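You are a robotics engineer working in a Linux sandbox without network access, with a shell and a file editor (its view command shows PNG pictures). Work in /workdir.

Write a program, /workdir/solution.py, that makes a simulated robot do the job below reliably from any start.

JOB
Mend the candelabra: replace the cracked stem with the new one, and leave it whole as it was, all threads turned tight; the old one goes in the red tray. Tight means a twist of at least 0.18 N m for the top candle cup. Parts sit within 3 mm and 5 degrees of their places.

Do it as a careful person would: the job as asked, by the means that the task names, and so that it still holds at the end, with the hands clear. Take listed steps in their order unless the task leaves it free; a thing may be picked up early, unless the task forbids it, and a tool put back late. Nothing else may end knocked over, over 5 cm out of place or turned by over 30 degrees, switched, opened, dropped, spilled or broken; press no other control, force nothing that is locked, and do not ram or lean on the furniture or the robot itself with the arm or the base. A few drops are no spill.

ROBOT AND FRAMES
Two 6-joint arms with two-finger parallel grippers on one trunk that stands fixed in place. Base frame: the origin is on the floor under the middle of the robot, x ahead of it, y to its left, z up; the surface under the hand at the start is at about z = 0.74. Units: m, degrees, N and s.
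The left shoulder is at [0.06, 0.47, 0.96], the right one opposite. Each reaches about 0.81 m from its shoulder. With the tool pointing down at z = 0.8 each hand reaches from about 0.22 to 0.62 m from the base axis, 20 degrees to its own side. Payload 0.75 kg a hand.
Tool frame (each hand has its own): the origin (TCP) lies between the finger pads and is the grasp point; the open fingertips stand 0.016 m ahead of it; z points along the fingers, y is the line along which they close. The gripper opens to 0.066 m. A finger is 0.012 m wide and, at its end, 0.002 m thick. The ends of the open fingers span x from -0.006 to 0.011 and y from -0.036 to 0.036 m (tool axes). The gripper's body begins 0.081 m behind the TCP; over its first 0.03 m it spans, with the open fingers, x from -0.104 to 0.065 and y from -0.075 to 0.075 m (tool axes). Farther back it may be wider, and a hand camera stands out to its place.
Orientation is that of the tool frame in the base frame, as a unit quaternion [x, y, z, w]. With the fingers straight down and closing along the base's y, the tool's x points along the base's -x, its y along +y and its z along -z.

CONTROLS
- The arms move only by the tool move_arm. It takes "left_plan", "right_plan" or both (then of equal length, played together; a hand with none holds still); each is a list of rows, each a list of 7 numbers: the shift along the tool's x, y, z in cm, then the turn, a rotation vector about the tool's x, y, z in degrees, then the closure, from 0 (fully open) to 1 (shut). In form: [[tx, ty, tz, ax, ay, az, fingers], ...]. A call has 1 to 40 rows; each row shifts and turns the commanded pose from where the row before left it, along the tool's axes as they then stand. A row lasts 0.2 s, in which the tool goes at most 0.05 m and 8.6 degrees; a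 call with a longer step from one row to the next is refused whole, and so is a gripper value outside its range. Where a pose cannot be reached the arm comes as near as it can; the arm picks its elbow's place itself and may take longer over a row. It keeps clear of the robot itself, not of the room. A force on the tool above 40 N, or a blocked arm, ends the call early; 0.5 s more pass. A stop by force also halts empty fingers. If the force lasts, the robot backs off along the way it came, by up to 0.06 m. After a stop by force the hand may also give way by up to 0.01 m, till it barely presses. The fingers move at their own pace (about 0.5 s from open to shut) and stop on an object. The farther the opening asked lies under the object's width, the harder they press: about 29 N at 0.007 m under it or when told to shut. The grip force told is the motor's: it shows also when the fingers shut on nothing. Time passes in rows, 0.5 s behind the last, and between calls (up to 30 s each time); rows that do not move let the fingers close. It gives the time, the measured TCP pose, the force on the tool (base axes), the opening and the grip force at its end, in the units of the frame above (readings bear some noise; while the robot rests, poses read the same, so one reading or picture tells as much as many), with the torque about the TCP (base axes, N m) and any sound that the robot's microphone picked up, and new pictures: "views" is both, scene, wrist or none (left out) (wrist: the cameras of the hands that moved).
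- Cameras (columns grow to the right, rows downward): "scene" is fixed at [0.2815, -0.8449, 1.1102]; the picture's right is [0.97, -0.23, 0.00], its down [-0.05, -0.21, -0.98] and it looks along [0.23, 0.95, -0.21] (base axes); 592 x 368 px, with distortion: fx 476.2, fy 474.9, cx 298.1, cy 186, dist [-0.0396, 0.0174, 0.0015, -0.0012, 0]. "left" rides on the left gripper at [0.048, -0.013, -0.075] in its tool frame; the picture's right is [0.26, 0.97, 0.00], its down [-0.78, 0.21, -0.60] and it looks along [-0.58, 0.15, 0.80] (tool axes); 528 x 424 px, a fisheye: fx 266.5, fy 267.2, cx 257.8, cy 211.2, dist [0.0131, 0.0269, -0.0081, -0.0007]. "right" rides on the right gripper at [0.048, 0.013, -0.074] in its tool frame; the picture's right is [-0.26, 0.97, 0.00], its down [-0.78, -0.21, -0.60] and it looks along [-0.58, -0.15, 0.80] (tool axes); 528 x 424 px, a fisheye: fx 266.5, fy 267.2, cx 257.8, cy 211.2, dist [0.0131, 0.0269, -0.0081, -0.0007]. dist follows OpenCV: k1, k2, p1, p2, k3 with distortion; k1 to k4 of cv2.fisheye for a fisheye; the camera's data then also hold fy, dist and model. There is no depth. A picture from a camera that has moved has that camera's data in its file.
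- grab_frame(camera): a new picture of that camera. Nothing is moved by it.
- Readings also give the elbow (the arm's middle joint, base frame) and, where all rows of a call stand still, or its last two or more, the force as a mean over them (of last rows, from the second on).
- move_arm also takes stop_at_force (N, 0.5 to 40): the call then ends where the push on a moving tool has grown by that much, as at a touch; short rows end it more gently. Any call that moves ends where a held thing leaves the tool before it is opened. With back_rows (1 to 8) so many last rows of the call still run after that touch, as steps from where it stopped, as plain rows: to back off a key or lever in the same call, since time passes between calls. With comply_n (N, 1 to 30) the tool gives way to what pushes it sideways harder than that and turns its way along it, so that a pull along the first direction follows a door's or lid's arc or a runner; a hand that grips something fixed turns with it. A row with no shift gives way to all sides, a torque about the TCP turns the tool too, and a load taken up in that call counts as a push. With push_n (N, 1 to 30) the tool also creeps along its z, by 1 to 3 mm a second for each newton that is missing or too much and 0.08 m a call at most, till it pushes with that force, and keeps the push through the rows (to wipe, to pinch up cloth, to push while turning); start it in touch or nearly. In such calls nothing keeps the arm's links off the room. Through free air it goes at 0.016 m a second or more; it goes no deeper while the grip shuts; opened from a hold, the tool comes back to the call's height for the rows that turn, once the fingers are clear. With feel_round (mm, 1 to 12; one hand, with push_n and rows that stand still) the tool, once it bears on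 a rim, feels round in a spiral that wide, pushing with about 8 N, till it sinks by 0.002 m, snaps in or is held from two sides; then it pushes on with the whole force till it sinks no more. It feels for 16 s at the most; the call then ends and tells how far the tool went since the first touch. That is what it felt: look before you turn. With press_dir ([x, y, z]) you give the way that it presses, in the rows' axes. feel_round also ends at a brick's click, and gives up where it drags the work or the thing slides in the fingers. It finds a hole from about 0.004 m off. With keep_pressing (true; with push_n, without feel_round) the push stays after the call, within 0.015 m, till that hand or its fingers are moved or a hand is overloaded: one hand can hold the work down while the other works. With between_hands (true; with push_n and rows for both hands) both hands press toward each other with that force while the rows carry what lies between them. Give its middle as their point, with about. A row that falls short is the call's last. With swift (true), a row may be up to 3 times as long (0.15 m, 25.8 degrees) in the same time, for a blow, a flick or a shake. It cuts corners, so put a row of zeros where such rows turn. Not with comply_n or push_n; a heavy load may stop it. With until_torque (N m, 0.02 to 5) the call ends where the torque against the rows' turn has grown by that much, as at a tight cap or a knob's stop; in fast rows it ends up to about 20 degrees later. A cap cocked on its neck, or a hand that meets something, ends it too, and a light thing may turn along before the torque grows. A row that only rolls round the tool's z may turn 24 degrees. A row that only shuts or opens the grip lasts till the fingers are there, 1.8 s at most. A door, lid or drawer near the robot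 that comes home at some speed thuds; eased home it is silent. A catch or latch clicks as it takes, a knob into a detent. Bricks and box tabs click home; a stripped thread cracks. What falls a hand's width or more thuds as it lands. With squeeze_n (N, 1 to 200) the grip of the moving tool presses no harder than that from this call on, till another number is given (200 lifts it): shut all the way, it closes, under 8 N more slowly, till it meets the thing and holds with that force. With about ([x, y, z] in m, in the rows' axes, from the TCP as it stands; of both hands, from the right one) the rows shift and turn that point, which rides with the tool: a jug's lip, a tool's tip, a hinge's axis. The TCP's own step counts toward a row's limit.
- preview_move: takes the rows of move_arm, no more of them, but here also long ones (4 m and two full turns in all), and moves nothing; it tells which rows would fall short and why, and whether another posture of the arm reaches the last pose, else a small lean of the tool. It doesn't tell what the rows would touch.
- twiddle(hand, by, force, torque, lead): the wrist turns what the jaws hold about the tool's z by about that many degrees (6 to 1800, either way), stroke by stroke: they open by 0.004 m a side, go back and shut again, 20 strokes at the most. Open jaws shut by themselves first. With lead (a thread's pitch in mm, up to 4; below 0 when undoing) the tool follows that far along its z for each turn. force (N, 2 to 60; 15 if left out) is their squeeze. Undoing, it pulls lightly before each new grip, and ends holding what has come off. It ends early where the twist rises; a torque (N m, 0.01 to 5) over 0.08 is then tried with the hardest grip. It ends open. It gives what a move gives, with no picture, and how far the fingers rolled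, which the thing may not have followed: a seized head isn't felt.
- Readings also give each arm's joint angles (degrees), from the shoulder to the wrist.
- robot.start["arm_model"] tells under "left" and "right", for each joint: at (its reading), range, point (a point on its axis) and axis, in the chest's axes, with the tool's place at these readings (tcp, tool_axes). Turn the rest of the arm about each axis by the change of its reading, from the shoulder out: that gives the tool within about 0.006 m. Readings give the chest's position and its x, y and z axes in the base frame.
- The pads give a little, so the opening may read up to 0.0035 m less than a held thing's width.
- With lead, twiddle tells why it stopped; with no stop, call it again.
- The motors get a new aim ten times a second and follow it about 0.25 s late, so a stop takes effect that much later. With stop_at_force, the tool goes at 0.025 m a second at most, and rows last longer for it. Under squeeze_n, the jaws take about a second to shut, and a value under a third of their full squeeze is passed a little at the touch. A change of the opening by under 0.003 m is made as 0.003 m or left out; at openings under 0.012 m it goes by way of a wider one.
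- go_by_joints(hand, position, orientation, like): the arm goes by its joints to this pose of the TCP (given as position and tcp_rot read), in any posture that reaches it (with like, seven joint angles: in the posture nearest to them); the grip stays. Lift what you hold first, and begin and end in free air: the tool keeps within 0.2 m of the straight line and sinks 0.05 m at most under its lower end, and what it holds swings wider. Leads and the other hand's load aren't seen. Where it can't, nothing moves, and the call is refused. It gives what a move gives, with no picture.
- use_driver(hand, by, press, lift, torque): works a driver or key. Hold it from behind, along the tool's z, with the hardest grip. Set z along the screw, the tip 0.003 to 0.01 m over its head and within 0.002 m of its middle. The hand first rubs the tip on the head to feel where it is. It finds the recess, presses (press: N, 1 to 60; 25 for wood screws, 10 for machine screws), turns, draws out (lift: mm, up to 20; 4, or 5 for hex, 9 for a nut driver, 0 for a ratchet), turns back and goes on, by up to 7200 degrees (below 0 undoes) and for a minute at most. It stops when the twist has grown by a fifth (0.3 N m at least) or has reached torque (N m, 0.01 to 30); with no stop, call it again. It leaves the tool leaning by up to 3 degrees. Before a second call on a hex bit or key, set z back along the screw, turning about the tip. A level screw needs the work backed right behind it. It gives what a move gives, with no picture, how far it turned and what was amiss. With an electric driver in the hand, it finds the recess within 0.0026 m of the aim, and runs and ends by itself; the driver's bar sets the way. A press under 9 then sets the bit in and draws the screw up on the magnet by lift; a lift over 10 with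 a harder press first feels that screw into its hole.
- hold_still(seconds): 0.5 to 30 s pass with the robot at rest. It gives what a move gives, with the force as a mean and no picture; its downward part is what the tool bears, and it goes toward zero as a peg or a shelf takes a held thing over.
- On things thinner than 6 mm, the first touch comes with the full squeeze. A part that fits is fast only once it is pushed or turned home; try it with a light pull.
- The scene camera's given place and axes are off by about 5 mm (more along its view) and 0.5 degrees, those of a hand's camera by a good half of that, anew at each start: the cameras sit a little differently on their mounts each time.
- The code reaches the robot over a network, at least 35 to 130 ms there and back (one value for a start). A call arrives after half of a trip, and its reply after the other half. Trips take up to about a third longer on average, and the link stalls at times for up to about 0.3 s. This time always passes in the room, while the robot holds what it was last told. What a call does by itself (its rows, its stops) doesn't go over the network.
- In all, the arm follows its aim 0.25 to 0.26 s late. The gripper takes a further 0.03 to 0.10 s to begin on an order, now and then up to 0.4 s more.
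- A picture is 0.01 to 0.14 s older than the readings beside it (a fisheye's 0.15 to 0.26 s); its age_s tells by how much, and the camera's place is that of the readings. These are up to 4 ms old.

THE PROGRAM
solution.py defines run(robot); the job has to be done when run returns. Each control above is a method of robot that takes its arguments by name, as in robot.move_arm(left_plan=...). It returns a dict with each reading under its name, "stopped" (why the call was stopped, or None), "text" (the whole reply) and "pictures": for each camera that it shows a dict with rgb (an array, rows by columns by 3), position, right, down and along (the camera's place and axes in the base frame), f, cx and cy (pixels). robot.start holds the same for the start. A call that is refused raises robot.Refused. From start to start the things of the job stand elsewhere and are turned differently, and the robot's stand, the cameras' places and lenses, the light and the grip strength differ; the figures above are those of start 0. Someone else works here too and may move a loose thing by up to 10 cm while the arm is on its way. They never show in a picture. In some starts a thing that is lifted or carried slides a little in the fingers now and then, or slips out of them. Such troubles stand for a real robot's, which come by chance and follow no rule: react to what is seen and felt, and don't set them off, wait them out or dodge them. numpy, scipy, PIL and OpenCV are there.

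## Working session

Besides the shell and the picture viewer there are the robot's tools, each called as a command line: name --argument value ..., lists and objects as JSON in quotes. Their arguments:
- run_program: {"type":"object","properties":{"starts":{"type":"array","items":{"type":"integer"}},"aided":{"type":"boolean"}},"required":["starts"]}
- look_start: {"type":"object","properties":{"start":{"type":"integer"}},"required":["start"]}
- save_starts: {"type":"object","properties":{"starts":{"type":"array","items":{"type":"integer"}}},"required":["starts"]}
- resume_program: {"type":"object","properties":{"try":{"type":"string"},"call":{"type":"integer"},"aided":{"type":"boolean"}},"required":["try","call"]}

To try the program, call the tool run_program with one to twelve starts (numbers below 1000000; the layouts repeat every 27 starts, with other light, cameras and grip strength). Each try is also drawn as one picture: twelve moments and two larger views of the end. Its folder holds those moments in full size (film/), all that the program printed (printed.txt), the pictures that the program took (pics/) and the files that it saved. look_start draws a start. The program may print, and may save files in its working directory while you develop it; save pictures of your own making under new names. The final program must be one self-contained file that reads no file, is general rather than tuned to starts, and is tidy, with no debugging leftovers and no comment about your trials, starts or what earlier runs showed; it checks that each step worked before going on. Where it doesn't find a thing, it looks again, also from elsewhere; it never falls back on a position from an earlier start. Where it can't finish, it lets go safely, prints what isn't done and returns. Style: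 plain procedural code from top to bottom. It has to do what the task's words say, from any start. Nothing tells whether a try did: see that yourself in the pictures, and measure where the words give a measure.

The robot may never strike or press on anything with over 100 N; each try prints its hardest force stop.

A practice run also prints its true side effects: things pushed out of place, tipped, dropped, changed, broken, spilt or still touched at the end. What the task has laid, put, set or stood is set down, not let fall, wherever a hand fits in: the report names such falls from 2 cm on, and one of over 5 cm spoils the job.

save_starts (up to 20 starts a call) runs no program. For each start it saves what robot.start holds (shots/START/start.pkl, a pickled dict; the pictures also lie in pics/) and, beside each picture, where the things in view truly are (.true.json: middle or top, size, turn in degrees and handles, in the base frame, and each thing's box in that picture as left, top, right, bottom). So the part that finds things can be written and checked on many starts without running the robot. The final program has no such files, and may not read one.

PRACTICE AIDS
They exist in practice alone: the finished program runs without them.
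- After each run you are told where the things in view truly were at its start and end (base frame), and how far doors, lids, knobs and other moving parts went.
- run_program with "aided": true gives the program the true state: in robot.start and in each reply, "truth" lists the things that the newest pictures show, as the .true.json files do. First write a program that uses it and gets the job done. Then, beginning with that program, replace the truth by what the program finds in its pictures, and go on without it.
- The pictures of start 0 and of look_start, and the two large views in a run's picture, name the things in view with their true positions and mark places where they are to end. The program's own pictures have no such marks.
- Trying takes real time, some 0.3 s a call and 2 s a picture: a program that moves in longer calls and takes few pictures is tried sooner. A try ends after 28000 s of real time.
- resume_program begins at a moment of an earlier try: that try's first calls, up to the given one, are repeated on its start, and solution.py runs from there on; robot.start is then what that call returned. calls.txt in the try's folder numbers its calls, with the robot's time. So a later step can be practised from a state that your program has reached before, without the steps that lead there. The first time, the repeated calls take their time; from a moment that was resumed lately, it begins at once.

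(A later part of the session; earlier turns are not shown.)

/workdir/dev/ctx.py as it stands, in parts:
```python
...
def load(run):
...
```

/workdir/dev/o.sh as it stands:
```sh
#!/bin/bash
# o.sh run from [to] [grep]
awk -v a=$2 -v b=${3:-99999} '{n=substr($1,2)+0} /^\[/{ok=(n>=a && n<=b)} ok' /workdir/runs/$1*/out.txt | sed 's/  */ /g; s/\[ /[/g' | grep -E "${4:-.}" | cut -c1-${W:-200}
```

resume_program --try "043_start215" --call 89 --aided true

```text
start 215: the program ran to its end; ended at 226 s after 36 calls; force stops 0; side effects: none; picture: runs/044_start215/film.png
truly, at the start (base frame, m): candelabra foot middle [0.432, 0.046, 0.833], turned 48.0 degrees; new stem middle [0.503, 0.314, 0.773], turned -52.0 degrees; brass collar middle [0.432, 0.046, 0.84], turned 48.0 degrees; brass arm piece middle [0.432, 0.046, 0.87], turned 48.0 degrees; white china ball middle [0.432, 0.046, 0.887], turned 48.0 degrees; brass drip pan middle [0.432, 0.046, 0.909], turned 48.0 degrees; top candle cup middle [0.432, 0.046, 0.933], turned 48.0 degrees; cracked stem middle [0.432, 0.046, 0.8], turned 48.0 degrees; scrap tray top [0.448, -0.124, 0.744], turned -100.0 degrees; red tray middle [0.448, -0.124, 0.754], turned -100.0 degrees; cedar block middle [0.295, -0.385, 0.779], turned -73.0 degrees; brush middle [0.37, -0.385, 0.784], turned -88.0 degrees; folded grey shorts middle [0.336, -0.382, 0.763], turned -89.0 degrees; cedar ring middle [0.335, 0.555, 0.79], turned -81.0 degrees; folded black shorts middle [0.323, -0.392, 0.747], turned -91.0 degrees
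truly, at the end (base frame, m): candelabra foot middle [0.43, 0.047, 0.833], turned 49.0 degrees; new stem middle [0.503, 0.314, 0.773], turned -52.0 degrees; brass collar middle [0.43, 0.047, 0.84], turned 49.0 degrees; brass arm piece middle [0.43, 0.047, 0.87], turned 49.0 degrees; white china ball middle [0.43, 0.047, 0.887], turned 49.0 degrees; brass drip pan middle [0.43, 0.047, 0.909], turned 49.0 degrees; top candle cup middle [0.361, 0.336, 0.758], turned -168.0 degrees; cracked stem middle [0.43, 0.047, 0.8], turned 49.0 degrees; scrap tray top [0.448, -0.124, 0.744], turned -100.0 degrees; cedar ring middle [0.335, 0.555, 0.79], turned -81.0 degrees; folded red t-shirt middle [0.335, 0.552, 0.75], turned -91.0 degrees; folded orange t-shirt middle [0.336, 0.56, 0.771], turned -89.0 degrees; tub middle [0.567, 0.53, 0.777], turned -90.0 degrees; blue shorts middle [0.571, 0.53, 0.775], its own corners (two of the hem, then the upper outer ends) [[0.522, 0.546, 0.745], [0.564, 0.43, 0.745], [0.605, 0.478, 0.745], [0.602, 0.523, 0.745]], the middle of its top edge [0.665, 0.559, 0.749], 26% lying open; brush middle [0.37, -0.385, 0.784], turned -88.0 degrees; folded grey shorts middle [0.336, -0.382, 0.763], turned -89.0 degrees
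 real 125 s cpu 8
```

```bash
cd /workdir && W=150 dev/o.sh 044 10 99 | grep -v "brass3" | tail -45
```

```text
[10 176s] mv l 1 [429. 45.1 952.3] err [-1.1 -0. -1.4] q [3. 88. 5.] F [0.2 -0.8 -0.3] gap 65.9
[11 178s] roll 161.8 lag 0.35 [429.7 44. 955.7] F [2.9 -2.7 0.5] Tr -0.00 gap 65.9
[12 178s] fit#8 l brass1 [432.1 43.8 908.1] tilt [-0.2 -0.1] yaw 18 sc 0.81 sup 0.83 n 103
[13 182s] gap l 0 -> 29.3 [429.1 45.2 952.4]
[14 185s] roll -152.22 lag -0.63 [429.6 45.2 952.7] F [1.8 -1.7 -0.1] Tr 0.02 gap 29.3
[15 186s] gap l 0 -> 28.5 [429.6 45.2 952.8]
[16 187s] mv l 3 [430.3 43.7 953.6] err [-0.7 0.1 -10.6] q [3. 88. -153.] F [0.2 -1.1 -8.2] gap 28.5
[16 187s] COMES True
[17 189s] mv l 5 [428.5 45.6 956.8] err [-1.1 1.1 -24.6] q [3. 88. -152.] F [2.5 -3.8 -13.3] gap 28.5
[18 189s] TRUTH foot 431 46 837 y49 t0; collar 431 46 844 y49 t0; piece 431 47 874 y49 t0; ball 431 47 891 y49 t0; pan 431 47 913 y49 t0; cup 431 47 9
[18 189s] HOLD [0.8 0.1 25.7] pitch 93.4 side -1.3
[18 189s] fit#35 l brass1 [429.1 44.4 911.5] tilt [-0.1 0.3] yaw 17 sc 0.63 sup 0.59 n 78
[18 189s] fit#36 l brass1 [431.6 43.4 905.6] tilt [0. 0.] yaw 19 sc 0.26 sup 0.35 n 81
[18 189s] fit#37 l brass1 [429. 44. 910.8] tilt [0. 0.] yaw 18 sc 0.70 sup 0.74 n 77
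[18 189s] fit#38 l brass1 [429.1 43.8 910.7] tilt [-0.1 -0. ] yaw 20 sc 0.73 sup 0.81 n 79
[18 189s] FOLLOWS True hanging 909.2
[19 194s] mv l 9 [428.7 45.2 953. ] err [-1.6 1.5 -0.6] q [3. 88. -153.] F [-4.3 3.8 -3.7] gap 28.5
[20 195s] gap l 44.5 -> 44.5 [429.8 43.7 953.1]
[21 199s] roll 161.88 lag 0.27 [430.2 43.1 954.7] F [-0.1 0. -0.6] Tr -0.01 gap 44.5
[22 199s] TRUTH foot 430 47 833 y49 t0; collar 430 47 840 y49 t0; piece 430 47 870 y49 t0; ball 430 47 887 y49 t0; pan 430 47 909 y49 t0; cup 430 47 9
[22 199s] fit#39 l brass1 [428.3 45.1 908.2] tilt [-0.1 -0.1] yaw 18 sc 0.66 sup 0.53 n 80
[22 199s] fit#40 l brass1 [431. 44.9 908.8] tilt [-0.1 -0.3] yaw 13 sc 0.71 sup 0.72 n 83
[23 200s] mv l 1 [428.1 45.9 954.8] err [-0.8 -0.5 -0.5] q [3. 88. 162.] F [-2.5 2.2 -0.1] gap 44.5
[24 202s] gap l 0 -> 29.6 [427.7 45.4 955.1]
[25 205s] roll -152.41 lag -0.44 [427.8 45.5 954.3] F [3.2 -5. 2.1] Tr 0.02 gap 28.5
[26 206s] gap l 0 -> 27.7 [427.6 45.8 954.4]
[27 208s] mv l 3 [429.7 43.5 966. ] err [0.6 -0.7 0.2] q [2. 87. -153.] F [4.2 -3.5 0.4] gap 27.7
[27 208s] COMES True
[28 210s] mv l 3 [429.3 43. 982.8] err [0.1 -0.9 0.9] q [2. 88. -153.] F [0.6 -1.3 -1.4] gap 27.7
[29 210s] TRUTH cup 432 43 969 y-35 t2
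[29 210s] HOLD [-0.5 0.2 28.5] pitch 93.5 side -1.1
[29 210s] fit#68 l brass1 [428.4 45. 909.6] tilt [-0. -0.1] yaw 18 sc 0.76 sup 0.86 n 65
[29 210s] fit#69 l brass1 [430.3 44.8 919.1] tilt [-0. -0.3] yaw 20 sc 0.56 sup 0.57 n 67
[29 210s] fit#70 l brass1 [430.8 40.9 933.2] tilt [0.1 0.1] yaw 23 sc 0.19 sup 0.31 n 76
[29 210s] FOLLOWS False hanging 932.4
[30 213s] roll 4.29 lag 0.36 [429. 43.8 984.7] F [-3.4 3.9 -3.2] Tr 0.02 gap 27.7
[31 218s] mv l 1 [362.1 333.7 814.8] err [-67. 289.9 -185.2] q [3. 43. 5.] F [2.7 -1.3 -1.4] gap 27.7
[32 218s] TRUTH cup 361 336 801 y-168 t3
[32 218s] HOLD [0. 0. 27.2] pitch 95.9 side -0.9
[33 221s] mv l 3 [359.9 334.7 778.4] err [-1. 0.1 0.5] q [2. 37. 5.] F [-0.9 1. -1.3] gap 27.7
[34 223s] mv l 5 [363.1 334.2 770.4] err [2.2 -0.4 4.4] q [3. 35. 5.] F [-2.9 1.9 14.6] gap 27.7
[35 224s] gap l 44.5 -> 44.5 [364.7 333.8 769.9]
[36 226s] mv l 4 [366.5 332.4 816.1] err [0.9 -0.9 1.2] q [3. 44. 5.] F [-0.5 0.8 -0.7] gap 44.5
[36 226s] STEP 3 call 125 put_aside ['drip pan']
```

```bash
cd /workdir && cat src/*.py > solution.py && python3 -c "import solution" && cp solution.py dev/final_v10.py && rm -rf dev/src_v10 && cp -r src dev/src_v10 && md5sum solution.py && grep -c -i -E "truth|pickle|SNAP|dev:" solution.py
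```

```text
205041967b0a235afcc386d07b08c56b  solution.py
0
```

run_program --starts '[219,220,221,222,223,224,225,226,231,235]' --aided false

```text
start 219: the program ran to its end; ended at 942 s after 520 calls; force stops 0; side effects: none; picture: runs/045_start219/film.png
truly, at the start (base frame, m): candelabra foot middle [0.462, 0.057, 0.833], turned -29.0 degrees; new stem middle [0.461, 0.222, 0.773], turned -60.0 degrees; brass collar middle [0.462, 0.057, 0.84], turned -29.0 degrees; brass arm piece middle [0.462, 0.057, 0.87], turned -29.0 degrees; white china ball middle [0.462, 0.057, 0.887], turned -29.0 degrees; brass drip pan middle [0.462, 0.057, 0.909], turned -29.0 degrees; top candle cup middle [0.462, 0.057, 0.933], turned -29.0 degrees; cracked stem middle [0.462, 0.057, 0.8], turned -29.0 degrees; scrap tray top [0.424, -0.161, 0.744], turned -103.0 degrees; red tray middle [0.424, -0.161, 0.754], turned -103.0 degrees; cedar ring middle [0.335, 0.505, 0.79], turned -81.0 degrees
truly, at the end (base frame, m): candelabra foot middle [0.461, 0.057, 0.833], turned -34.0 degrees; new stem middle [0.461, 0.056, 0.8], turned -67.0 degrees; brass collar middle [0.461, 0.056, 0.84], turned -38.0 degrees; brass arm piece middle [0.461, 0.057, 0.87], turned -33.0 degrees; white china ball middle [0.461, 0.056, 0.887], turned -34.0 degrees; brass drip pan middle [0.461, 0.056, 0.909], turned -32.0 degrees; top candle cup middle [0.461, 0.057, 0.933], turned 158.0 degrees; cracked stem middle [0.429, -0.159, 0.776], turned -59.0 degrees; scrap tray top [0.424, -0.16, 0.744], turned -103.0 degrees; brush middle [0.37, -0.435, 0.784], turned -88.0 degrees; red tray middle [0.424, -0.16, 0.754], turned -103.0 degrees; folded grey shorts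 middle [0.336, -0.432, 0.763], turned -89.0 degrees; green t-shirt middle [0.57, -0.401, 0.776], its own corners (two of the hem, then the upper outer ends) [[0.491, -0.405, 0.745], [0.563, -0.397, 0.745], [0.619, -0.499, 0.745], [0.515, -0.324, 0.745]], the middle of its top edge [0.654, -0.424, 0.749], 21% lying open; folded black shorts middle [0.323, -0.442, 0.747], turned -91.0 degrees; cedar ring middle [0.335, 0.505, 0.79], turned -81.0 degrees; white tray middle [0.567, -0.41, 0.765], turned -90.0 degrees
Setback: the new stem is not where it was.
The candle cup is tight: the wrist read 0.39 N m.
The candelabra is mended.

start 220: the program ran to its end; ended at 937 s after 499 calls; force stops 0; side effects: none; picture: runs/045_start220/film.png
truly, at the start (base frame, m): candelabra foot middle [0.44, 0.162, 0.833], turned -6.0 degrees; new stem middle [0.555, 0.346, 0.773], turned -91.0 degrees; brass collar middle [0.44, 0.162, 0.84], turned -6.0 degrees; brass arm piece middle [0.44, 0.162, 0.87], turned -6.0 degrees; white china ball middle [0.44, 0.162, 0.887], turned -6.0 degrees; brass drip pan middle [0.44, 0.162, 0.909], turned -6.0 degrees; top candle cup middle [0.44, 0.162, 0.933], turned -6.0 degrees; cracked stem middle [0.44, 0.162, 0.8], turned -6.0 degrees; scrap tray top [0.496, -0.069, 0.744], turned -90.0 degrees; red tray middle [0.496, -0.069, 0.754], turned -90.0 degrees; cedar block middle [0.345, -0.335, 0.779], turned -73.0 degrees; folded grey shorts middle [0.386, -0.332, 0.763], turned -89.0 degrees; brush middle [0.42, -0.335, 0.784], turned -88.0 degrees; folded black shorts middle [0.373, -0.342, 0.747], turned -91.0 degrees
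truly, at the end (base frame, m): candelabra foot middle [0.443, 0.161, 0.833], turned -10.0 degrees; new stem middle [0.443, 0.161, 0.8], turned -118.0 degrees; brass collar middle [0.443, 0.161, 0.84], turned -9.0 degrees; brass arm piece middle [0.443, 0.161, 0.87], turned -9.0 degrees; white china ball middle [0.443, 0.161, 0.887], turned -9.0 degrees; brass drip pan middle [0.443, 0.161, 0.909], turned -6.0 degrees; top candle cup middle [0.443, 0.161, 0.933], turned -179.0 degrees; cracked stem middle [0.499, -0.068, 0.776], turned -38.0 degrees; scrap tray top [0.496, -0.069, 0.744], turned -90.0 degrees; brush middle [0.42, -0.335, 0.784], turned -88.0 degrees; cedar block middle [0.345, -0.335, 0.779], turned -73.0 degrees; folded grey shorts middle [0.386, -0.332, 0.763], turned -89.0 degrees; folded black shorts middle [0.373, -0.342, 0.747], turned -91.0 degrees; green t-shirt middle [0.62, -0.301, 0.776], its own corners (two of the hem, then the upper outer ends) [[0.541, -0.305, 0.745], [0.613, -0.297, 0.745], [0.669, -0.399, 0.745], [0.565, -0.224, 0.745]], the middle of its top edge [0.704, -0.324, 0.749], 21% lying open; white tray middle [0.617, -0.31, 0.765], turned -90.0 degrees; red tray middle [0.496, -0.069, 0.754], turned -90.0 degrees
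The candle cup is tight: the wrist read 0.40 N m.
The candelabra is mended.

start 221: the program ran to its end; ended at 946 s after 543 calls; force stops 0; side effects: none; picture: runs/045_start221/film.png
truly, at the start (base frame, m): candelabra foot middle [0.529, 0.154, 0.833], turned -19.0 degrees; new stem middle [0.548, 0.278, 0.773], turned -89.0 degrees; brass collar middle [0.529, 0.154, 0.84], turned -19.0 degrees; brass arm piece middle [0.529, 0.154, 0.87], turned -19.0 degrees; white china ball middle [0.529, 0.154, 0.887], turned -19.0 degrees; brass drip pan middle [0.529, 0.154, 0.909], turned -19.0 degrees; top candle cup middle [0.529, 0.154, 0.933], turned -19.0 degrees; cracked stem middle [0.529, 0.154, 0.8], turned -19.0 degrees; scrap tray top [0.515, -0.11, 0.744], turned -109.0 degrees; red tray middle [0.515, -0.11, 0.754], turned -109.0 degrees; cedar ring middle [0.385, 0.555, 0.79], turned -81.0 degrees; folded orange t-shirt middle [0.386, 0.56, 0.771], turned -89.0 degrees; folded red t-shirt middle [0.385, 0.552, 0.75], turned -91.0 degrees
truly, at the end (base frame, m): candelabra foot middle [0.541, 0.161, 0.833], turned -27.0 degrees; new stem middle [0.541, 0.16, 0.8], turned -118.0 degrees; brass collar middle [0.541, 0.161, 0.84], turned -28.0 degrees; brass arm piece middle [0.541, 0.161, 0.87], turned -27.0 degrees; white china ball middle [0.541, 0.161, 0.887], turned -28.0 degrees; brass drip pan middle [0.541, 0.161, 0.909], turned -27.0 degrees; top candle cup middle [0.541, 0.161, 0.933], turned 112.0 degrees; cracked stem middle [0.518, -0.112, 0.776], turned -55.0 degrees; scrap tray top [0.515, -0.11, 0.744], turned -109.0 degrees; brush middle [0.42, -0.385, 0.784], turned -88.0 degrees; cedar block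 middle [0.345, -0.385, 0.779], turned -73.0 degrees; folded grey shorts middle [0.386, -0.382, 0.763], turned -89.0 degrees; folded black shorts middle [0.373, -0.392, 0.747], turned -91.0 degrees; green t-shirt middle [0.62, -0.351, 0.776], its own corners (two of the hem, then the upper outer ends) [[0.541, -0.355, 0.745], [0.613, -0.347, 0.745], [0.669, -0.449, 0.745], [0.565, -0.274, 0.745]], the middle of its top edge [0.704, -0.374, 0.749], 21% lying open; red tray middle [0.515, -0.11, 0.754], turned -109.0 degrees; white tray middle [0.617, -0.36, 0.765], turned -90.0 degrees
The candle cup is tight: the wrist read 0.35 N m.
The candelabra is mended.

start 222: the program ran to its end; ended at 992 s after 538 calls; force stops 0; side effects: none; picture: runs/045_start222/film.png
truly, at the start (base frame, m): candelabra foot middle [0.449, 0.09, 0.833], turned 45.0 degrees; new stem middle [0.496, 0.255, 0.773], turned -120.0 degrees; brass collar middle [0.449, 0.09, 0.84], turned 45.0 degrees; brass arm piece middle [0.449, 0.09, 0.87], turned 45.0 degrees; white china ball middle [0.449, 0.09, 0.887], turned 45.0 degrees; brass drip pan middle [0.449, 0.09, 0.909], turned 45.0 degrees; top candle cup middle [0.449, 0.09, 0.933], turned 45.0 degrees; cracked stem middle [0.449, 0.09, 0.8], turned 45.0 degrees; scrap tray top [0.511, -0.171, 0.744], turned -92.0 degrees; red tray middle [0.511, -0.171, 0.754], turned -92.0 degrees; cedar ring middle [0.335, 0.505, 0.79], turned -81.0 degrees; folded orange t-shirt middle [0.336, 0.51, 0.771], turned -89.0 degrees
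truly, at the end (base frame, m): candelabra foot middle [0.448, 0.091, 0.833], turned 43.0 degrees; new stem middle [0.448, 0.09, 0.8], turned -169.0 degrees; brass collar middle [0.448, 0.09, 0.84], turned 44.0 degrees; brass arm piece middle [0.447, 0.09, 0.87], turned 43.0 degrees; white china ball middle [0.447, 0.09, 0.887], turned 43.0 degrees; brass drip pan middle [0.447, 0.09, 0.909], turned 43.0 degrees; top candle cup middle [0.448, 0.091, 0.933], turned 144.0 degrees; cracked stem middle [0.514, -0.168, 0.776], turned 15.0 degrees; scrap tray top [0.511, -0.171, 0.744], turned -92.0 degrees; brush middle [0.37, -0.435, 0.784], turned -88.0 degrees; folded grey shorts middle [0.336, -0.432, 0.763], turned -89.0 degrees; red tray middle [0.511, -0.171, 0.754], turned -92.0 degrees; green t-shirt middle [0.57, -0.401, 0.776], its own corners (two of the hem, then the upper outer ends) [[0.491, -0.405, 0.745], [0.563, -0.397, 0.745], [0.619, -0.499, 0.745], [0.515, -0.324, 0.745]], the middle of its top edge [0.654, -0.424, 0.749], 21% lying open; folded black shorts middle [0.323, -0.442, 0.747], turned -91.0 degrees; white tray middle [0.567, -0.41, 0.765], turned -90.0 degrees; cedar ring middle [0.335, 0.505, 0.79], turned -81.0 degrees
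Setback: the ball slipped out.
The candle cup is tight: the wrist read 0.38 N m.
The candelabra is mended.

start 223: the program ran to its end; ended at 897 s after 486 calls; force stops 0; side effects: none; picture: runs/045_start223/film.png
truly, at the start (base frame, m): candelabra foot middle [0.475, 0.167, 0.833], turned -41.0 degrees; new stem middle [0.485, 0.302, 0.773], turned -78.0 degrees; brass collar middle [0.475, 0.167, 0.84], turned -41.0 degrees; brass arm piece middle [0.475, 0.167, 0.87], turned -41.0 degrees; white china ball middle [0.475, 0.167, 0.887], turned -41.0 degrees; brass drip pan middle [0.475, 0.167, 0.909], turned -41.0 degrees; top candle cup middle [0.475, 0.167, 0.933], turned -41.0 degrees; cracked stem middle [0.475, 0.167, 0.8], turned -41.0 degrees; scrap tray top [0.421, -0.106, 0.744], turned -117.0 degrees; red tray middle [0.421, -0.106, 0.754], turned -117.0 degrees; cedar ring middle [0.335, 0.555, 0.79], turned -81.0 degrees; cedar block middle [0.295, -0.385, 0.779], turned -73.0 degrees; folded orange t-shirt middle [0.336, 0.56, 0.771], turned -89.0 degrees; brush middle [0.37, -0.385, 0.784], turned -88.0 degrees; folded grey shorts middle [0.336, -0.382, 0.763], turned -89.0 degrees
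truly, at the end (base frame, m): candelabra foot middle [0.475, 0.167, 0.833], turned -42.0 degrees; new stem middle [0.475, 0.166, 0.8], turned -100.0 degrees; brass collar middle [0.476, 0.166, 0.84], turned -43.0 degrees; brass arm piece middle [0.475, 0.166, 0.87], turned -41.0 degrees; white china ball middle [0.475, 0.167, 0.887], turned -42.0 degrees; brass drip pan middle [0.475, 0.166, 0.909], turned -42.0 degrees; top candle cup middle [0.475, 0.167, 0.933], turned -111.0 degrees; cracked stem middle [0.424, -0.105, 0.776], turned -66.0 degrees; scrap tray top [0.421, -0.106, 0.744], turned -117.0 degrees; brush middle [0.37, -0.385, 0.784], turned -88.0 degrees; folded grey shorts middle [0.336, -0.382, 0.763], turned -89.0 degrees; green t-shirt middle [0.57, -0.351, 0.776], its own corners (two of the hem, then the upper outer ends) [[0.491, -0.355, 0.745], [0.563, -0.347, 0.745], [0.619, -0.449, 0.745], [0.515, -0.274, 0.745]], the middle of its top edge [0.654, -0.374, 0.749], 21% lying open; folded black shorts middle [0.323, -0.392, 0.747], turned -91.0 degrees; white tray middle [0.567, -0.36, 0.765], turned -90.0 degrees; red tray middle [0.421, -0.106, 0.754], turned -117.0 degrees; cedar ring middle [0.335, 0.555, 0.79], turned -81.0 degrees
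The candle cup is tight: the wrist read 0.36 N m.
The candelabra is mended.

start 224: the program ran to its end; ended at 1782 s after 842 calls; force stops 0; side effects: none; picture: runs/045_start224/film.png
truly, at the start (base frame, m): candelabra foot middle [0.408, 0.072, 0.833], turned -73.0 degrees; new stem middle [0.509, 0.304, 0.773], turned -64.0 degrees; brass collar middle [0.408, 0.072, 0.84], turned -73.0 degrees; brass arm piece middle [0.408, 0.072, 0.87], turned -73.0 degrees; white china ball middle [0.408, 0.072, 0.887], turned -73.0 degrees; brass drip pan middle [0.408, 0.072, 0.909], turned -73.0 degrees; top candle cup middle [0.408, 0.072, 0.933], turned -73.0 degrees; cracked stem middle [0.408, 0.072, 0.8], turned -73.0 degrees; scrap tray top [0.474, -0.101, 0.744], turned -95.0 degrees; red tray middle [0.474, -0.101, 0.754], turned -95.0 degrees; cedar block middle [0.295, -0.385, 0.779], turned -73.0 degrees
truly, at the end (base frame, m): candelabra foot middle [0.407, 0.072, 0.833], turned -75.0 degrees; new stem middle [0.406, 0.072, 0.8], turned -97.0 degrees; brass collar middle [0.407, 0.072, 0.84], turned -72.0 degrees; brass arm piece middle [0.406, 0.072, 0.87], turned -74.0 degrees; white china ball middle [0.407, 0.072, 0.887], turned -75.0 degrees; brass drip pan middle [0.406, 0.072, 0.909], turned -74.0 degrees; top candle cup middle [0.407, 0.072, 0.933], turned 64.0 degrees; cracked stem middle [0.477, -0.1, 0.776], turned -103.0 degrees; scrap tray top [0.474, -0.101, 0.744], turned -95.0 degrees; brush middle [0.37, -0.385, 0.784], turned -88.0 degrees; folded grey shorts middle [0.336, -0.382, 0.763], turned -89.0 degrees; green t-shirt middle [0.57, -0.351, 0.776], its own corners (two of the hem, then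 the upper outer ends) [[0.491, -0.355, 0.745], [0.563, -0.347, 0.745], [0.619, -0.449, 0.745], [0.515, -0.274, 0.745]], the middle of its top edge [0.654, -0.374, 0.749], 21% lying open; folded black shorts middle [0.323, -0.392, 0.747], turned -91.0 degrees; white tray middle [0.567, -0.36, 0.765], turned -90.0 degrees; red tray middle [0.474, -0.101, 0.754], turned -95.0 degrees; cedar ring middle [0.335, 0.555, 0.79], turned -81.0 degrees
Setback: the drip pan slipped out.
Setback: the arm piece slipped out.
Setback: the arm piece slipped out.
Setback: the cracked stem is not where it was.
Setback: the arm piece slipped out.
Setback: the arm piece slid in the fingers.
Setback: the arm piece slipped out.
The candle cup is tight: the wrist read 0.37 N m.
The candelabra is mended.

start 225: the program ran to its end; ended at 913 s after 490 calls; force stops 0; side effects: none; picture: runs/045_start225/film.png
truly, at the start (base frame, m): candelabra foot middle [0.493, 0.131, 0.833], turned -9.0 degrees; new stem middle [0.484, 0.275, 0.773], turned -108.0 degrees; brass collar middle [0.493, 0.131, 0.84], turned -9.0 degrees; brass arm piece middle [0.493, 0.131, 0.87], turned -9.0 degrees; white china ball middle [0.493, 0.131, 0.887], turned -9.0 degrees; brass drip pan middle [0.493, 0.131, 0.909], turned -9.0 degrees; top candle cup middle [0.493, 0.131, 0.933], turned -9.0 degrees; cracked stem middle [0.493, 0.131, 0.8], turned -9.0 degrees; scrap tray top [0.449, -0.097, 0.744], turned -85.0 degrees; red tray middle [0.449, -0.097, 0.754], turned -85.0 degrees; cedar ring middle [0.335, 0.555, 0.79], turned -81.0 degrees; folded orange t-shirt middle [0.336, 0.56, 0.771], turned -89.0 degrees; folded red t-shirt middle [0.335, 0.552, 0.75], turned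 -91.0 degrees; cedar block middle [0.295, -0.385, 0.779], turned -73.0 degrees
truly, at the end (base frame, m): candelabra foot middle [0.494, 0.131, 0.833], turned -9.0 degrees; new stem middle [0.494, 0.131, 0.8], turned -133.0 degrees; brass collar middle [0.493, 0.131, 0.84], turned -9.0 degrees; brass arm piece middle [0.494, 0.131, 0.87], turned -9.0 degrees; white china ball middle [0.493, 0.131, 0.887], turned -9.0 degrees; brass drip pan middle [0.493, 0.132, 0.909], turned -9.0 degrees; top candle cup middle [0.494, 0.131, 0.933], turned -7.0 degrees; cracked stem middle [0.45, -0.095, 0.776], turned -27.0 degrees; scrap tray top [0.449, -0.097, 0.744], turned -85.0 degrees; brush middle [0.37, -0.385, 0.784], turned -88.0 degrees; cedar block middle [0.295, -0.385, 0.779], turned -73.0 degrees; folded grey shorts middle [0.336, -0.382, 0.763], turned -89.0 degrees; green t-shirt middle [0.57, -0.351, 0.776], its own corners (two of the hem, then the upper outer ends) [[0.491, -0.355, 0.745], [0.563, -0.347, 0.745], [0.619, -0.449, 0.745], [0.515, -0.274, 0.745]], the middle of its top edge [0.654, -0.374, 0.749], 21% lying open; folded black shorts middle [0.323, -0.392, 0.747], turned -91.0 degrees; white tray middle [0.567, -0.36, 0.765], turned -90.0 degrees; red tray middle [0.449, -0.097, 0.754], turned -85.0 degrees
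The candle cup is tight: the wrist read 0.36 N m.
The candelabra is mended.

start 226: the program ran to its end; ended at 921 s after 494 calls; force stops 0; side effects: none; picture: runs/045_start226/film.png
truly, at the start (base frame, m): candelabra foot middle [0.42, 0.086, 0.833], turned 59.0 degrees; new stem middle [0.552, 0.37, 0.773], turned -81.0 degrees; brass collar middle [0.42, 0.086, 0.84], turned 59.0 degrees; brass arm piece middle [0.42, 0.086, 0.87], turned 59.0 degrees; white china ball middle [0.42, 0.086, 0.887], turned 59.0 degrees; brass drip pan middle [0.42, 0.086, 0.909], turned 59.0 degrees; top candle cup middle [0.42, 0.086, 0.933], turned 59.0 degrees; cracked stem middle [0.42, 0.086, 0.8], turned 59.0 degrees; scrap tray top [0.565, -0.077, 0.744], turned -87.0 degrees; cedar block middle [0.345, -0.335, 0.779], turned -73.0 degrees; folded grey shorts middle [0.386, -0.332, 0.763], turned -89.0 degrees; brush middle [0.42, -0.335, 0.784], turned -88.0 degrees; folded black shorts middle [0.373, -0.342, 0.747], turned -91.0 degrees; red tray middle [0.565, -0.077, 0.754], turned -87.0 degrees
truly, at the end (base frame, m): candelabra foot middle [0.419, 0.082, 0.833], turned 62.0 degrees; new stem middle [0.419, 0.081, 0.8], turned -155.0 degrees; brass collar middle [0.42, 0.082, 0.84], turned 59.0 degrees; brass arm piece middle [0.42, 0.082, 0.87], turned 58.0 degrees; white china ball middle [0.419, 0.082, 0.887], turned 56.0 degrees; brass drip pan middle [0.419, 0.082, 0.909], turned 57.0 degrees; top candle cup middle [0.419, 0.082, 0.933], turned -74.0 degrees; cracked stem middle [0.568, -0.075, 0.776], turned 33.0 degrees; scrap tray top [0.565, -0.077, 0.744], turned -87.0 degrees; brush middle [0.42, -0.335,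 0.784], turned -88.0 degrees; cedar block middle [0.345, -0.335, 0.779], turned -73.0 degrees; folded grey shorts middle [0.386, -0.332, 0.763], turned -89.0 degrees; folded black shorts middle [0.373, -0.342, 0.747], turned -91.0 degrees; green t-shirt middle [0.62, -0.301, 0.776], its own corners (two of the hem, then the upper outer ends) [[0.541, -0.305, 0.745], [0.613, -0.297, 0.745], [0.669, -0.399, 0.745], [0.565, -0.224, 0.745]], the middle of its top edge [0.704, -0.324, 0.749], 21% lying open; white tray middle [0.617, -0.31, 0.765], turned -90.0 degrees; red tray middle [0.565, -0.077, 0.754], turned -87.0 degrees
The candle cup is tight: the wrist read 0.36 N m.
The candelabra is mended.

start 231: the program ran to its end; ended at 1159 s after 583 calls; force stops 0; side effects: none; picture: runs/045_start231/film.png
truly, at the start (base frame, m): candelabra foot middle [0.446, 0.056, 0.833], turned -50.0 degrees; new stem middle [0.473, 0.295, 0.773], turned -109.0 degrees; brass collar middle [0.446, 0.056, 0.84], turned -50.0 degrees; brass arm piece middle [0.446, 0.056, 0.87], turned -50.0 degrees; white china ball middle [0.446, 0.056, 0.887], turned -50.0 degrees; brass drip pan middle [0.446, 0.056, 0.909], turned -50.0 degrees; top candle cup middle [0.446, 0.056, 0.933], turned -50.0 degrees; cracked stem middle [0.446, 0.056, 0.8], turned -50.0 degrees; scrap tray top [0.517, -0.123, 0.744], turned -81.0 degrees; red tray middle [0.517, -0.123, 0.754], turned -81.0 degrees; cedar block middle [0.295, -0.385, 0.779], turned -73.0 degrees; brush middle [0.37, -0.385, 0.784], turned -88.0 degrees; folded grey shorts middle [0.336, -0.382, 0.763], turned -89.0 degrees; folded black shorts middle [0.323, -0.392, 0.747], turned -91.0 degrees
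truly, at the end (base frame, m): candelabra foot middle [0.445, 0.054, 0.833], turned -55.0 degrees; new stem middle [0.445, 0.053, 0.8], turned -131.0 degrees; brass collar middle [0.445, 0.053, 0.84], turned -54.0 degrees; brass arm piece middle [0.445, 0.054, 0.87], turned -53.0 degrees; white china ball middle [0.445, 0.054, 0.887], turned -54.0 degrees; brass drip pan middle [0.445, 0.054, 0.909], turned -174.0 degrees; top candle cup middle [0.445, 0.054, 0.933], turned -30.0 degrees; cracked stem middle [0.523, -0.122, 0.776], turned -82.0 degrees; scrap tray top [0.517, -0.123, 0.744], turned -81.0 degrees; brush middle [0.37, -0.385, 0.784], turned -88.0 degrees; folded grey shorts middle [0.336, -0.382, 0.763], turned -89.0 degrees; green t-shirt middle [0.57, -0.351, 0.776], its own corners (two of the hem, then the upper outer ends) [[0.491, -0.355, 0.745], [0.563, -0.347, 0.745], [0.619, -0.449, 0.745], [0.515, -0.274, 0.745]], the middle of its top edge [0.654, -0.374, 0.749], 21% lying open; folded black shorts middle [0.323, -0.392, 0.747], turned -91.0 degrees; white tray middle [0.567, -0.36, 0.765], turned -90.0 degrees; red tray middle [0.517, -0.123, 0.754], turned -81.0 degrees; cedar ring middle [0.335, 0.555, 0.79], turned -81.0 degrees
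Setback: the drip pan slipped out.
Setback: the left arm was stopped in row 5 (left hand): the arm was blocked; the commanded pose is now the measured one.
Setback: the left arm was stopped in row 5 (left hand): the arm was blocked; the commanded pose is now the measured one.
The candle cup is tight: the wrist read 0.37 N m.
The candelabra is mended.

start 235: the program ran to its end; ended at 1390 s after 688 calls; force stops 0; side effects: none; picture: runs/045_start235/film.png
truly, at the start (base frame, m): candelabra foot middle [0.482, 0.105, 0.833], turned 12.0 degrees; new stem middle [0.512, 0.32, 0.773], turned -77.0 degrees; brass collar middle [0.482, 0.105, 0.84], turned 12.0 degrees; brass arm piece middle [0.482, 0.105, 0.87], turned 12.0 degrees; white china ball middle [0.482, 0.105, 0.887], turned 12.0 degrees; brass drip pan middle [0.482, 0.105, 0.909], turned 12.0 degrees; top candle cup middle [0.482, 0.105, 0.933], turned 12.0 degrees; cracked stem middle [0.482, 0.105, 0.8], turned 12.0 degrees; scrap tray top [0.456, -0.059, 0.744], turned -89.0 degrees; red tray middle [0.456, -0.059, 0.754], turned -89.0 degrees; cedar block middle [0.295, -0.335, 0.779], turned -73.0 degrees; brush middle [0.37, -0.335, 0.784], turned -88.0 degrees; folded grey shorts middle [0.336, -0.332, 0.763], turned -89.0 degrees; folded black shorts middle [0.323, -0.342, 0.747], turned -91.0 degrees
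truly, at the end (base frame, m): candelabra foot middle [0.483, 0.104, 0.833], turned 10.0 degrees; new stem middle [0.483, 0.103, 0.8], turned -105.0 degrees; brass collar middle [0.482, 0.104, 0.84], turned 10.0 degrees; brass arm piece middle [0.483, 0.104, 0.87], turned -170.0 degrees; white china ball middle [0.483, 0.104, 0.887], turned 4.0 degrees; brass drip pan middle [0.483, 0.104, 0.909], turned 9.0 degrees; top candle cup middle [0.483, 0.104, 0.933], turned -84.0 degrees; cracked stem middle [0.459, -0.056, 0.776], turned -17.0 degrees; scrap tray top [0.456, -0.059, 0.744], turned -89.0 degrees; brush middle [0.37, -0.335, 0.784], turned -88.0 degrees; folded grey shorts middle [0.336, -0.332, 0.763], turned -89.0 degrees; green t-shirt middle [0.57, -0.301, 0.776], its own corners (two of the hem, then the upper outer ends) [[0.491, -0.305, 0.745], [0.563, -0.297, 0.745], [0.619, -0.399, 0.745], [0.515, -0.224, 0.745]], the middle of its top edge [0.654, -0.324, 0.749], 21% lying open; folded black shorts middle [0.323, -0.342, 0.747], turned -91.0 degrees; white tray middle [0.567, -0.31, 0.765], turned -90.0 degrees; red tray middle [0.456, -0.059, 0.754], turned -89.0 degrees; cedar ring middle [0.335, 0.605, 0.79], turned -81.0 degrees
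Setback: the collar is not where it was.
Setback: the arm piece slipped out.
Setback: the arm piece slid in the fingers.
Setback: the arm piece slipped out.
The candle cup is tight: the wrist read 0.38 N m.
The candelabra is mended.
```

View /workdir/runs/045_start231/film.png

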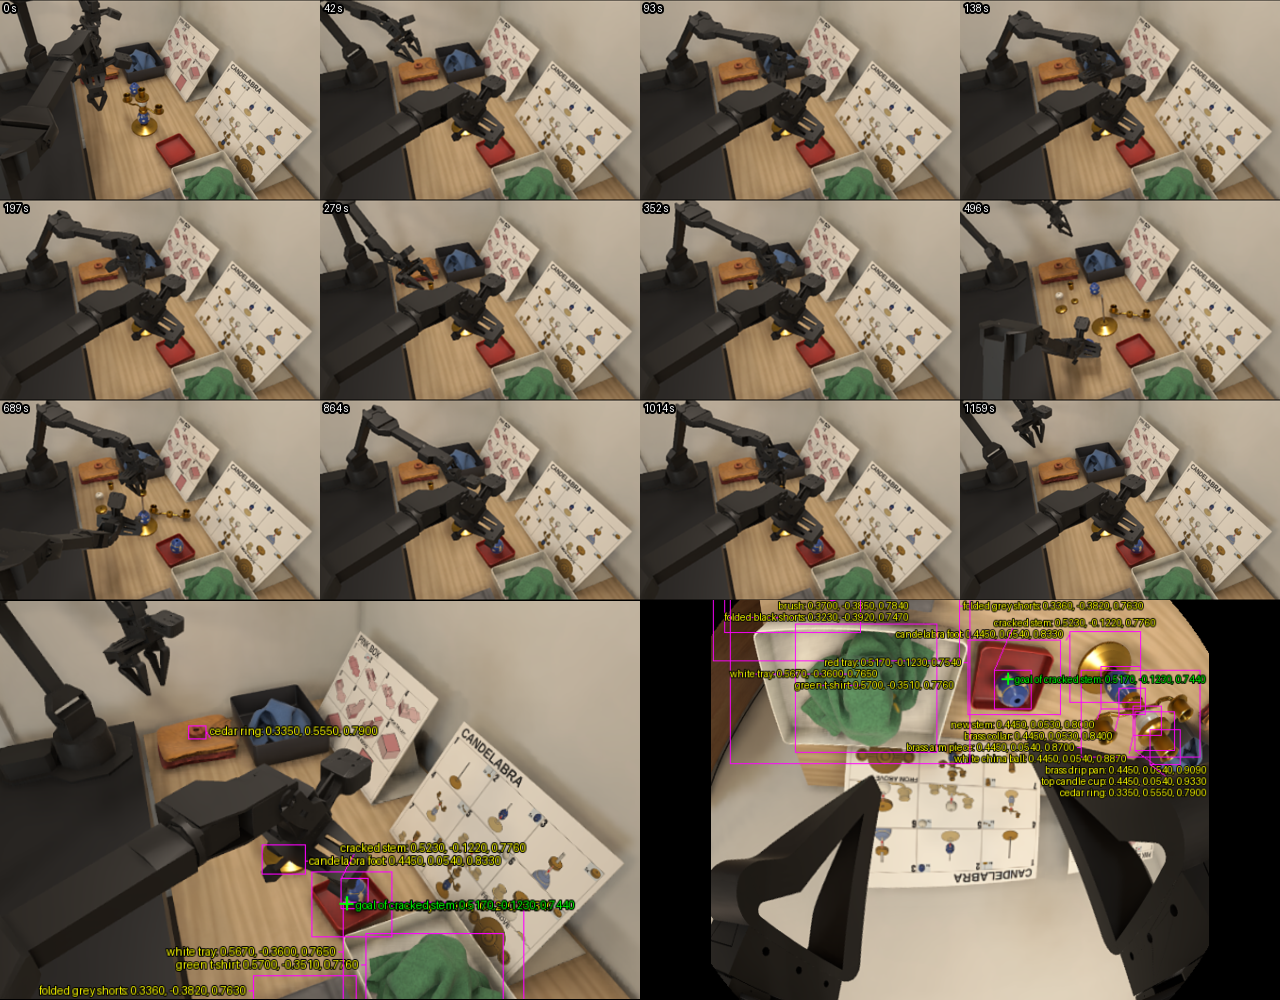

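```bash
cd /workdir; grep -n go_by runs/045_start231/calls.txt; N=$(grep go_by runs/045_start231/calls.txt | tail -n +3 | head -1 | cut -d' ' -f1); awk -v n=$N '$1>=n-4 && $1<=n+110 {printf "%s:%s:%s ", $1,$2,substr($4,1,2)}' runs/045_start231/calls.txt
```

```text
1:1 0.8 s go_by_joints
2:2 1.6 s go_by_joints
70:70 128.3 s go_by_joints
87:87 161.5 s go_by_joints
137:137 247.9 s go_by_joints
369:369 731.2 s go_by_joints
370:370 732.1 s go_by_joints
373:373 735.1 s go_by_joints
375:375 737.7 s go_by_joints
376:376 738.5 s go_by_joints
379:379 741.4 s go_by_joints
552:552 1118.5 s go_by_joints
66:122.8:mo 67:122.9:gr 68:125.2:mo 69:127.5:mo 70:128.3:go 71:129.4:mo 72:131.8:mo 73:131.9:gr 74:134.9:mo 75:138.3:mo 76:139.3:mo 77:143.0:mo 78:143.1:gr 79:145.0:mo 80:146.8:mo 81:150.3:mo 82:151.1:mo 83:154.6:mo 84:154.7:gr 85:156.9:mo 86:160.6:mo 87:161.5:go 88:162.3:mo 89:164.4:mo 90:165.9:mo 91:168.9:mo 92:169.1:gr 93:172.8:mo 94:173.0:gr 95:174.7:mo 96:176.9:mo 97:177.0:gr 98:179.5:mo 99:179.6:gr 100:183.4:mo 101:186.8:mo 102:187.7:mo 103:189.4:mo 104:191.0:mo 105:192.1:mo 106:195.5:mo 107:195.6:gr 108:197.3:mo 109:198.6:mo 110:199.8:mo 111:201.6:mo 112:205.2:mo 113:206.1:mo 114:207.7:mo 115:209.6:mo 116:209.7:gr 117:213.9:mo 118:218.7:mo 119:218.9:gr 120:220.7:mo 121:222.5:mo 122:223.4:mo 123:225.2:mo 124:227.5:mo 125:229.6:mo 126:229.7:gr 127:232.8:mo 128:233.0:gr 129:235.2:mo 130:237.2:mo 131:237.4:gr 132:239.0:mo 133:240.3:mo 134:241.5:mo 135:243.1:mo 136:247.1:mo 137:247.9:go 138:248.8:mo 139:250.0:mo 140:251.3:mo 141:254.1:mo 142:256.8:mo 143:256.9:gr 144:259.0:mo 145:259.1:gr 146:261.8:mo 147:261.9:gr 148:264.0:mo 149:264.1:gr 150:266.6:mo 151:266.7:gr 152:269.6:mo 153:269.8:gr 154:272.4:mo 155:272.5:gr 156:274.8:mo 157:274.9:gr 158:279.1:mo 159:279.2:gr 160:283.4:mo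 161:283.6:gr 162:294.8:mo 163:294.9:gr 164:296.3:mo 165:296.5:gr 166:300.1:mo 167:300.2:gr 168:301.7:mo 169:303.8:mo 170:303.9:gr 171:305.3:mo 172:306.6:mo 173:308.1:mo 174:315.7:mo 175:315.9:gr 176:318.5:mo 177:321.3:mo 178:322.4:mo 179:325.0:mo 180:327.8:mo 
```

```bash
cd /workdir && awk '$1>=352 && $1<=386 {printf "%s:%s:%s ", $1,$2,substr($4,1,2)}' runs/045_start231/calls.txt; echo; python3 - <<'E'
import glob,json,os
from PIL import Image
d='runs/045_start231/'
grabs=[int(l.split()[0]) for l in open(d+'calls.txt') if 'grab' in l]
pics=sorted(p for p in glob.glob(d+'pics/*.png') if not os.path.basename(p).startswith('000'))
print(len(grabs),len(pics))
pairs=[(g,p) for g,p in zip(grabs[::-1],pics[::-1]) if 352<=g<=390][::-1]
for g,p in pairs: print(g,os.path.basename(p),json.load(open(p[:-4]+'.json'))['position'])
sel=[p for g,p in pairs if g<368][-3:]+[p for g,p in pairs if g>368][:1]
im=Image.new('RGB',(528*2,424*2))
for i,p in enumerate(sel): im.paste(Image.open(p),((i%2)*528,(i//2)*424))
im.save('dev/m.png')
E
grep -l "arm was blocked" runs/0{30,31,32,33,35,36,37,38,43}*/out.txt
```

```text
352:693.3:gr 353:694.9:mo 354:698.9:mo 355:702.6:mo 356:704.2:mo 357:705.3:mo 358:707.1:mo 359:707.3:gr 360:711.6:mo 361:711.8:gr 362:720.3:mo 363:722.3:mo 364:722.5:gr 365:725.0:mo 366:726.6:mo 367:728.8:mo 368:730.4:mo 369:731.2:go 370:732.1:go 371:733.0:mo 372:734.2:mo 373:735.1:go 374:736.9:mo 375:737.7:go 376:738.5:go 377:739.3:mo 378:740.6:mo 379:741.4:go 380:743.4:mo 381:743.5:gr 382:745.9:mo 383:747.4:mo 384:748.4:mo 385:750.4:mo 386:751.4:mo 
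145 145
352 398_right.png [0.3087, -0.1222, 0.9214]
359 405_left.png [0.3758, 0.1032, 0.9453]
361 407_left.png [0.4976, 0.1063, 0.8732]
364 410_left.png [0.5053, 0.0983, 0.8149]
381 428_left.png [0.4677, 0.1437, 0.8466]
390 437_left.png [0.2103, 0.3272, 1.1441]
```

View /workdir/dev/m.png

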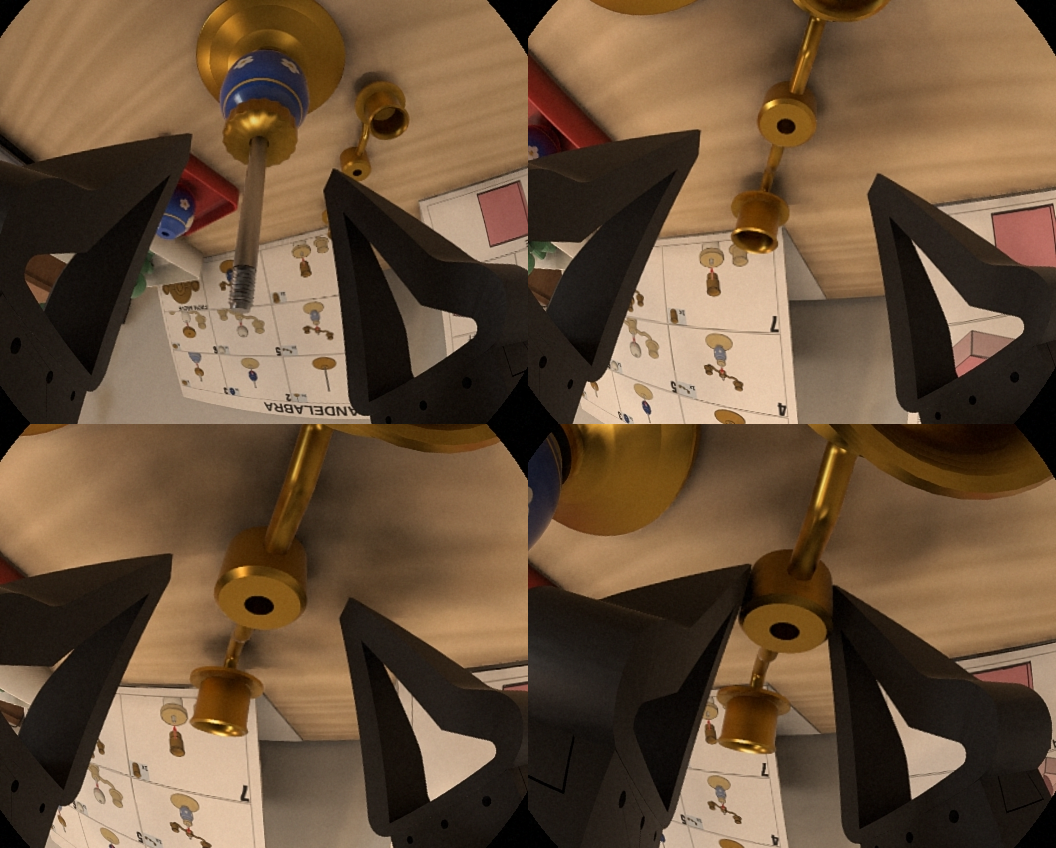

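```bash
cd /workdir && cat > solution.py <<'E'
def run(robot):
    print("\n".join(l for l in robot.start["text"].split("\n") if not l.startswith(("right", "chest"))))
E
```

```text
(no output)
```

resume_program --try "045_start231" --call 368

```text
start 231: the program ran to its end; ended at 730 s after 0 calls; force stops 0; side effects: candle arms is still touched; picture: runs/046_start231/film.png
truly, at the start (base frame, m): candelabra foot middle [0.446, 0.056, 0.833], turned -50.0 degrees; new stem middle [0.473, 0.295, 0.773], turned -109.0 degrees; brass collar middle [0.446, 0.056, 0.84], turned -50.0 degrees; brass arm piece middle [0.446, 0.056, 0.87], turned -50.0 degrees; white china ball middle [0.446, 0.056, 0.887], turned -50.0 degrees; brass drip pan middle [0.446, 0.056, 0.909], turned -50.0 degrees; top candle cup middle [0.446, 0.056, 0.933], turned -50.0 degrees; cracked stem middle [0.446, 0.056, 0.8], turned -50.0 degrees; scrap tray top [0.517, -0.123, 0.744], turned -81.0 degrees; red tray middle [0.517, -0.123, 0.754], turned -81.0 degrees; cedar block middle [0.295, -0.385, 0.779], turned -73.0 degrees; brush middle [0.37, -0.385, 0.784], turned -88.0 degrees; folded grey shorts middle [0.336, -0.382, 0.763], turned -89.0 degrees; folded black shorts middle [0.323, -0.392, 0.747], turned -91.0 degrees
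truly, at the end (base frame, m): 
time_s: 730.4
left_position: [0.5565, 0.0839, 0.7915]
left_tcp_rot: [0.34, 0.928, 0.009, 0.151]
left_force: [1.5, -0.7, -1.2]
left_torque: [0.09, 0.08, 0.04]
left_finger_gap: 0.0297
left_gripper_force: 32.9
left_joint angles: [40.0, 58.2, 0.0, 48.3, -8.0, 57.8, 3.1]
left_elbow: [0.279, 0.2861, 1.0682]
left joints allow a turn about the tool's z of: [170.0, -170.0]
stops so far: 1
stopped in row 5 (left hand): the arm was blocked; the commanded pose is now the measured one
```

resume_program --try "045_start231" --call 367

```text
start 231: the program ran to its end; ended at 729 s after 0 calls; force stops 0; side effects: candle arms is still touched; picture: runs/047_start231/film.png
truly, at the start (base frame, m): candelabra foot middle [0.446, 0.056, 0.833], turned -50.0 degrees; new stem middle [0.473, 0.295, 0.773], turned -109.0 degrees; brass collar middle [0.446, 0.056, 0.84], turned -50.0 degrees; brass arm piece middle [0.446, 0.056, 0.87], turned -50.0 degrees; white china ball middle [0.446, 0.056, 0.887], turned -50.0 degrees; brass drip pan middle [0.446, 0.056, 0.909], turned -50.0 degrees; top candle cup middle [0.446, 0.056, 0.933], turned -50.0 degrees; cracked stem middle [0.446, 0.056, 0.8], turned -50.0 degrees; scrap tray top [0.517, -0.123, 0.744], turned -81.0 degrees; red tray middle [0.517, -0.123, 0.754], turned -81.0 degrees; cedar block middle [0.295, -0.385, 0.779], turned -73.0 degrees; brush middle [0.37, -0.385, 0.784], turned -88.0 degrees; folded grey shorts middle [0.336, -0.382, 0.763], turned -89.0 degrees; folded black shorts middle [0.323, -0.392, 0.747], turned -91.0 degrees
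truly, at the end (base frame, m): 
time_s: 728.8
left_position: [0.5691, 0.0728, 0.7795]
left_tcp_rot: [0.338, 0.926, 0.002, 0.167]
left_force: [-1.4, 1.8, -2.8]
left_torque: [-0.05, -0.07, 0.01]
left_finger_gap: 0.0297
left_gripper_force: 32.9
left_joint angles: [40.0, 62.6, 0.0, 42.4, -7.8, 57.2, 3.1]
left_elbow: [0.285, 0.2811, 1.0452]
left joints allow a turn about the tool's z of: [170.0, -170.0]
```

```bash
cd /workdir && cp dev/final_v10.py solution.py && md5sum solution.py && W=150 dev/o.sh 043_start204 0 9999 | awk '/STEP 10/{p=1} /STEP 11/{p=0} p' | grep -E "mv l|gap l" | head -10
```

```text
205041967b0a235afcc386d07b08c56b  solution.py
[382 701s] mv l 4 [551.3 159.8 819.6] err [116. 94.9 -180.4] q [8. 52. 1.] F [-2.1 0.8 -1.1] gap 65.5
[384 709s] mv l 3 [557. 153.7 795.8] err [-0.1 -1.6 -0.7] q [8. 49. 1.] F [0. -0.2 -0.3] gap 65.5
[385 711s] mv l 5 [564.2 149.4 763.6] err [-1. -0.8 0.8] q [8. 48. 1.] F [-2. 1.8 -1.4] gap 65.5
[387 714s] gap l 0 -> 29.6 [564.1 149.5 764.4]
[388 716s] mv l 5 [562.2 150.4 787.7] err [-1.8 0.8 -6. ] q [8. 51. 1.] F [6.1 -4.3 -5. ] gap 29.6
[389 719s] mv l 7 [449.9 56.4 985.8] err [-112.3 -94. -14.2] q [8. 76. 1.] F [0.9 -0.6 -2.8] gap 29.6
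[392 726s] mv l 4 [452.1 54.1 953.6] err [2. 2.7 -0.4] q [8. 71. 1.] F [-2. 0.4 -3.9] gap 29.6
[394 728s] mv l 1 [450.2 53.2 950.6] err [0.6 1.9 -1.6] q [8. 70. 1.] F [-0.4 1.3 -4. ] gap 29.6
[395 729s] mv l 1 [449.8 52.2 950.7] err [0.7 -0.7 -1.2] q [8. 70. 1.] F [1.9 -1.5 -3. ] gap 29.6
[396 730s] mv l 1 [445.6 52.1 950.8] err [-2.7 -1.1 -0.8] q [8. 70. 1.] F [0.6 0.4 -3.4] gap 29.6
```

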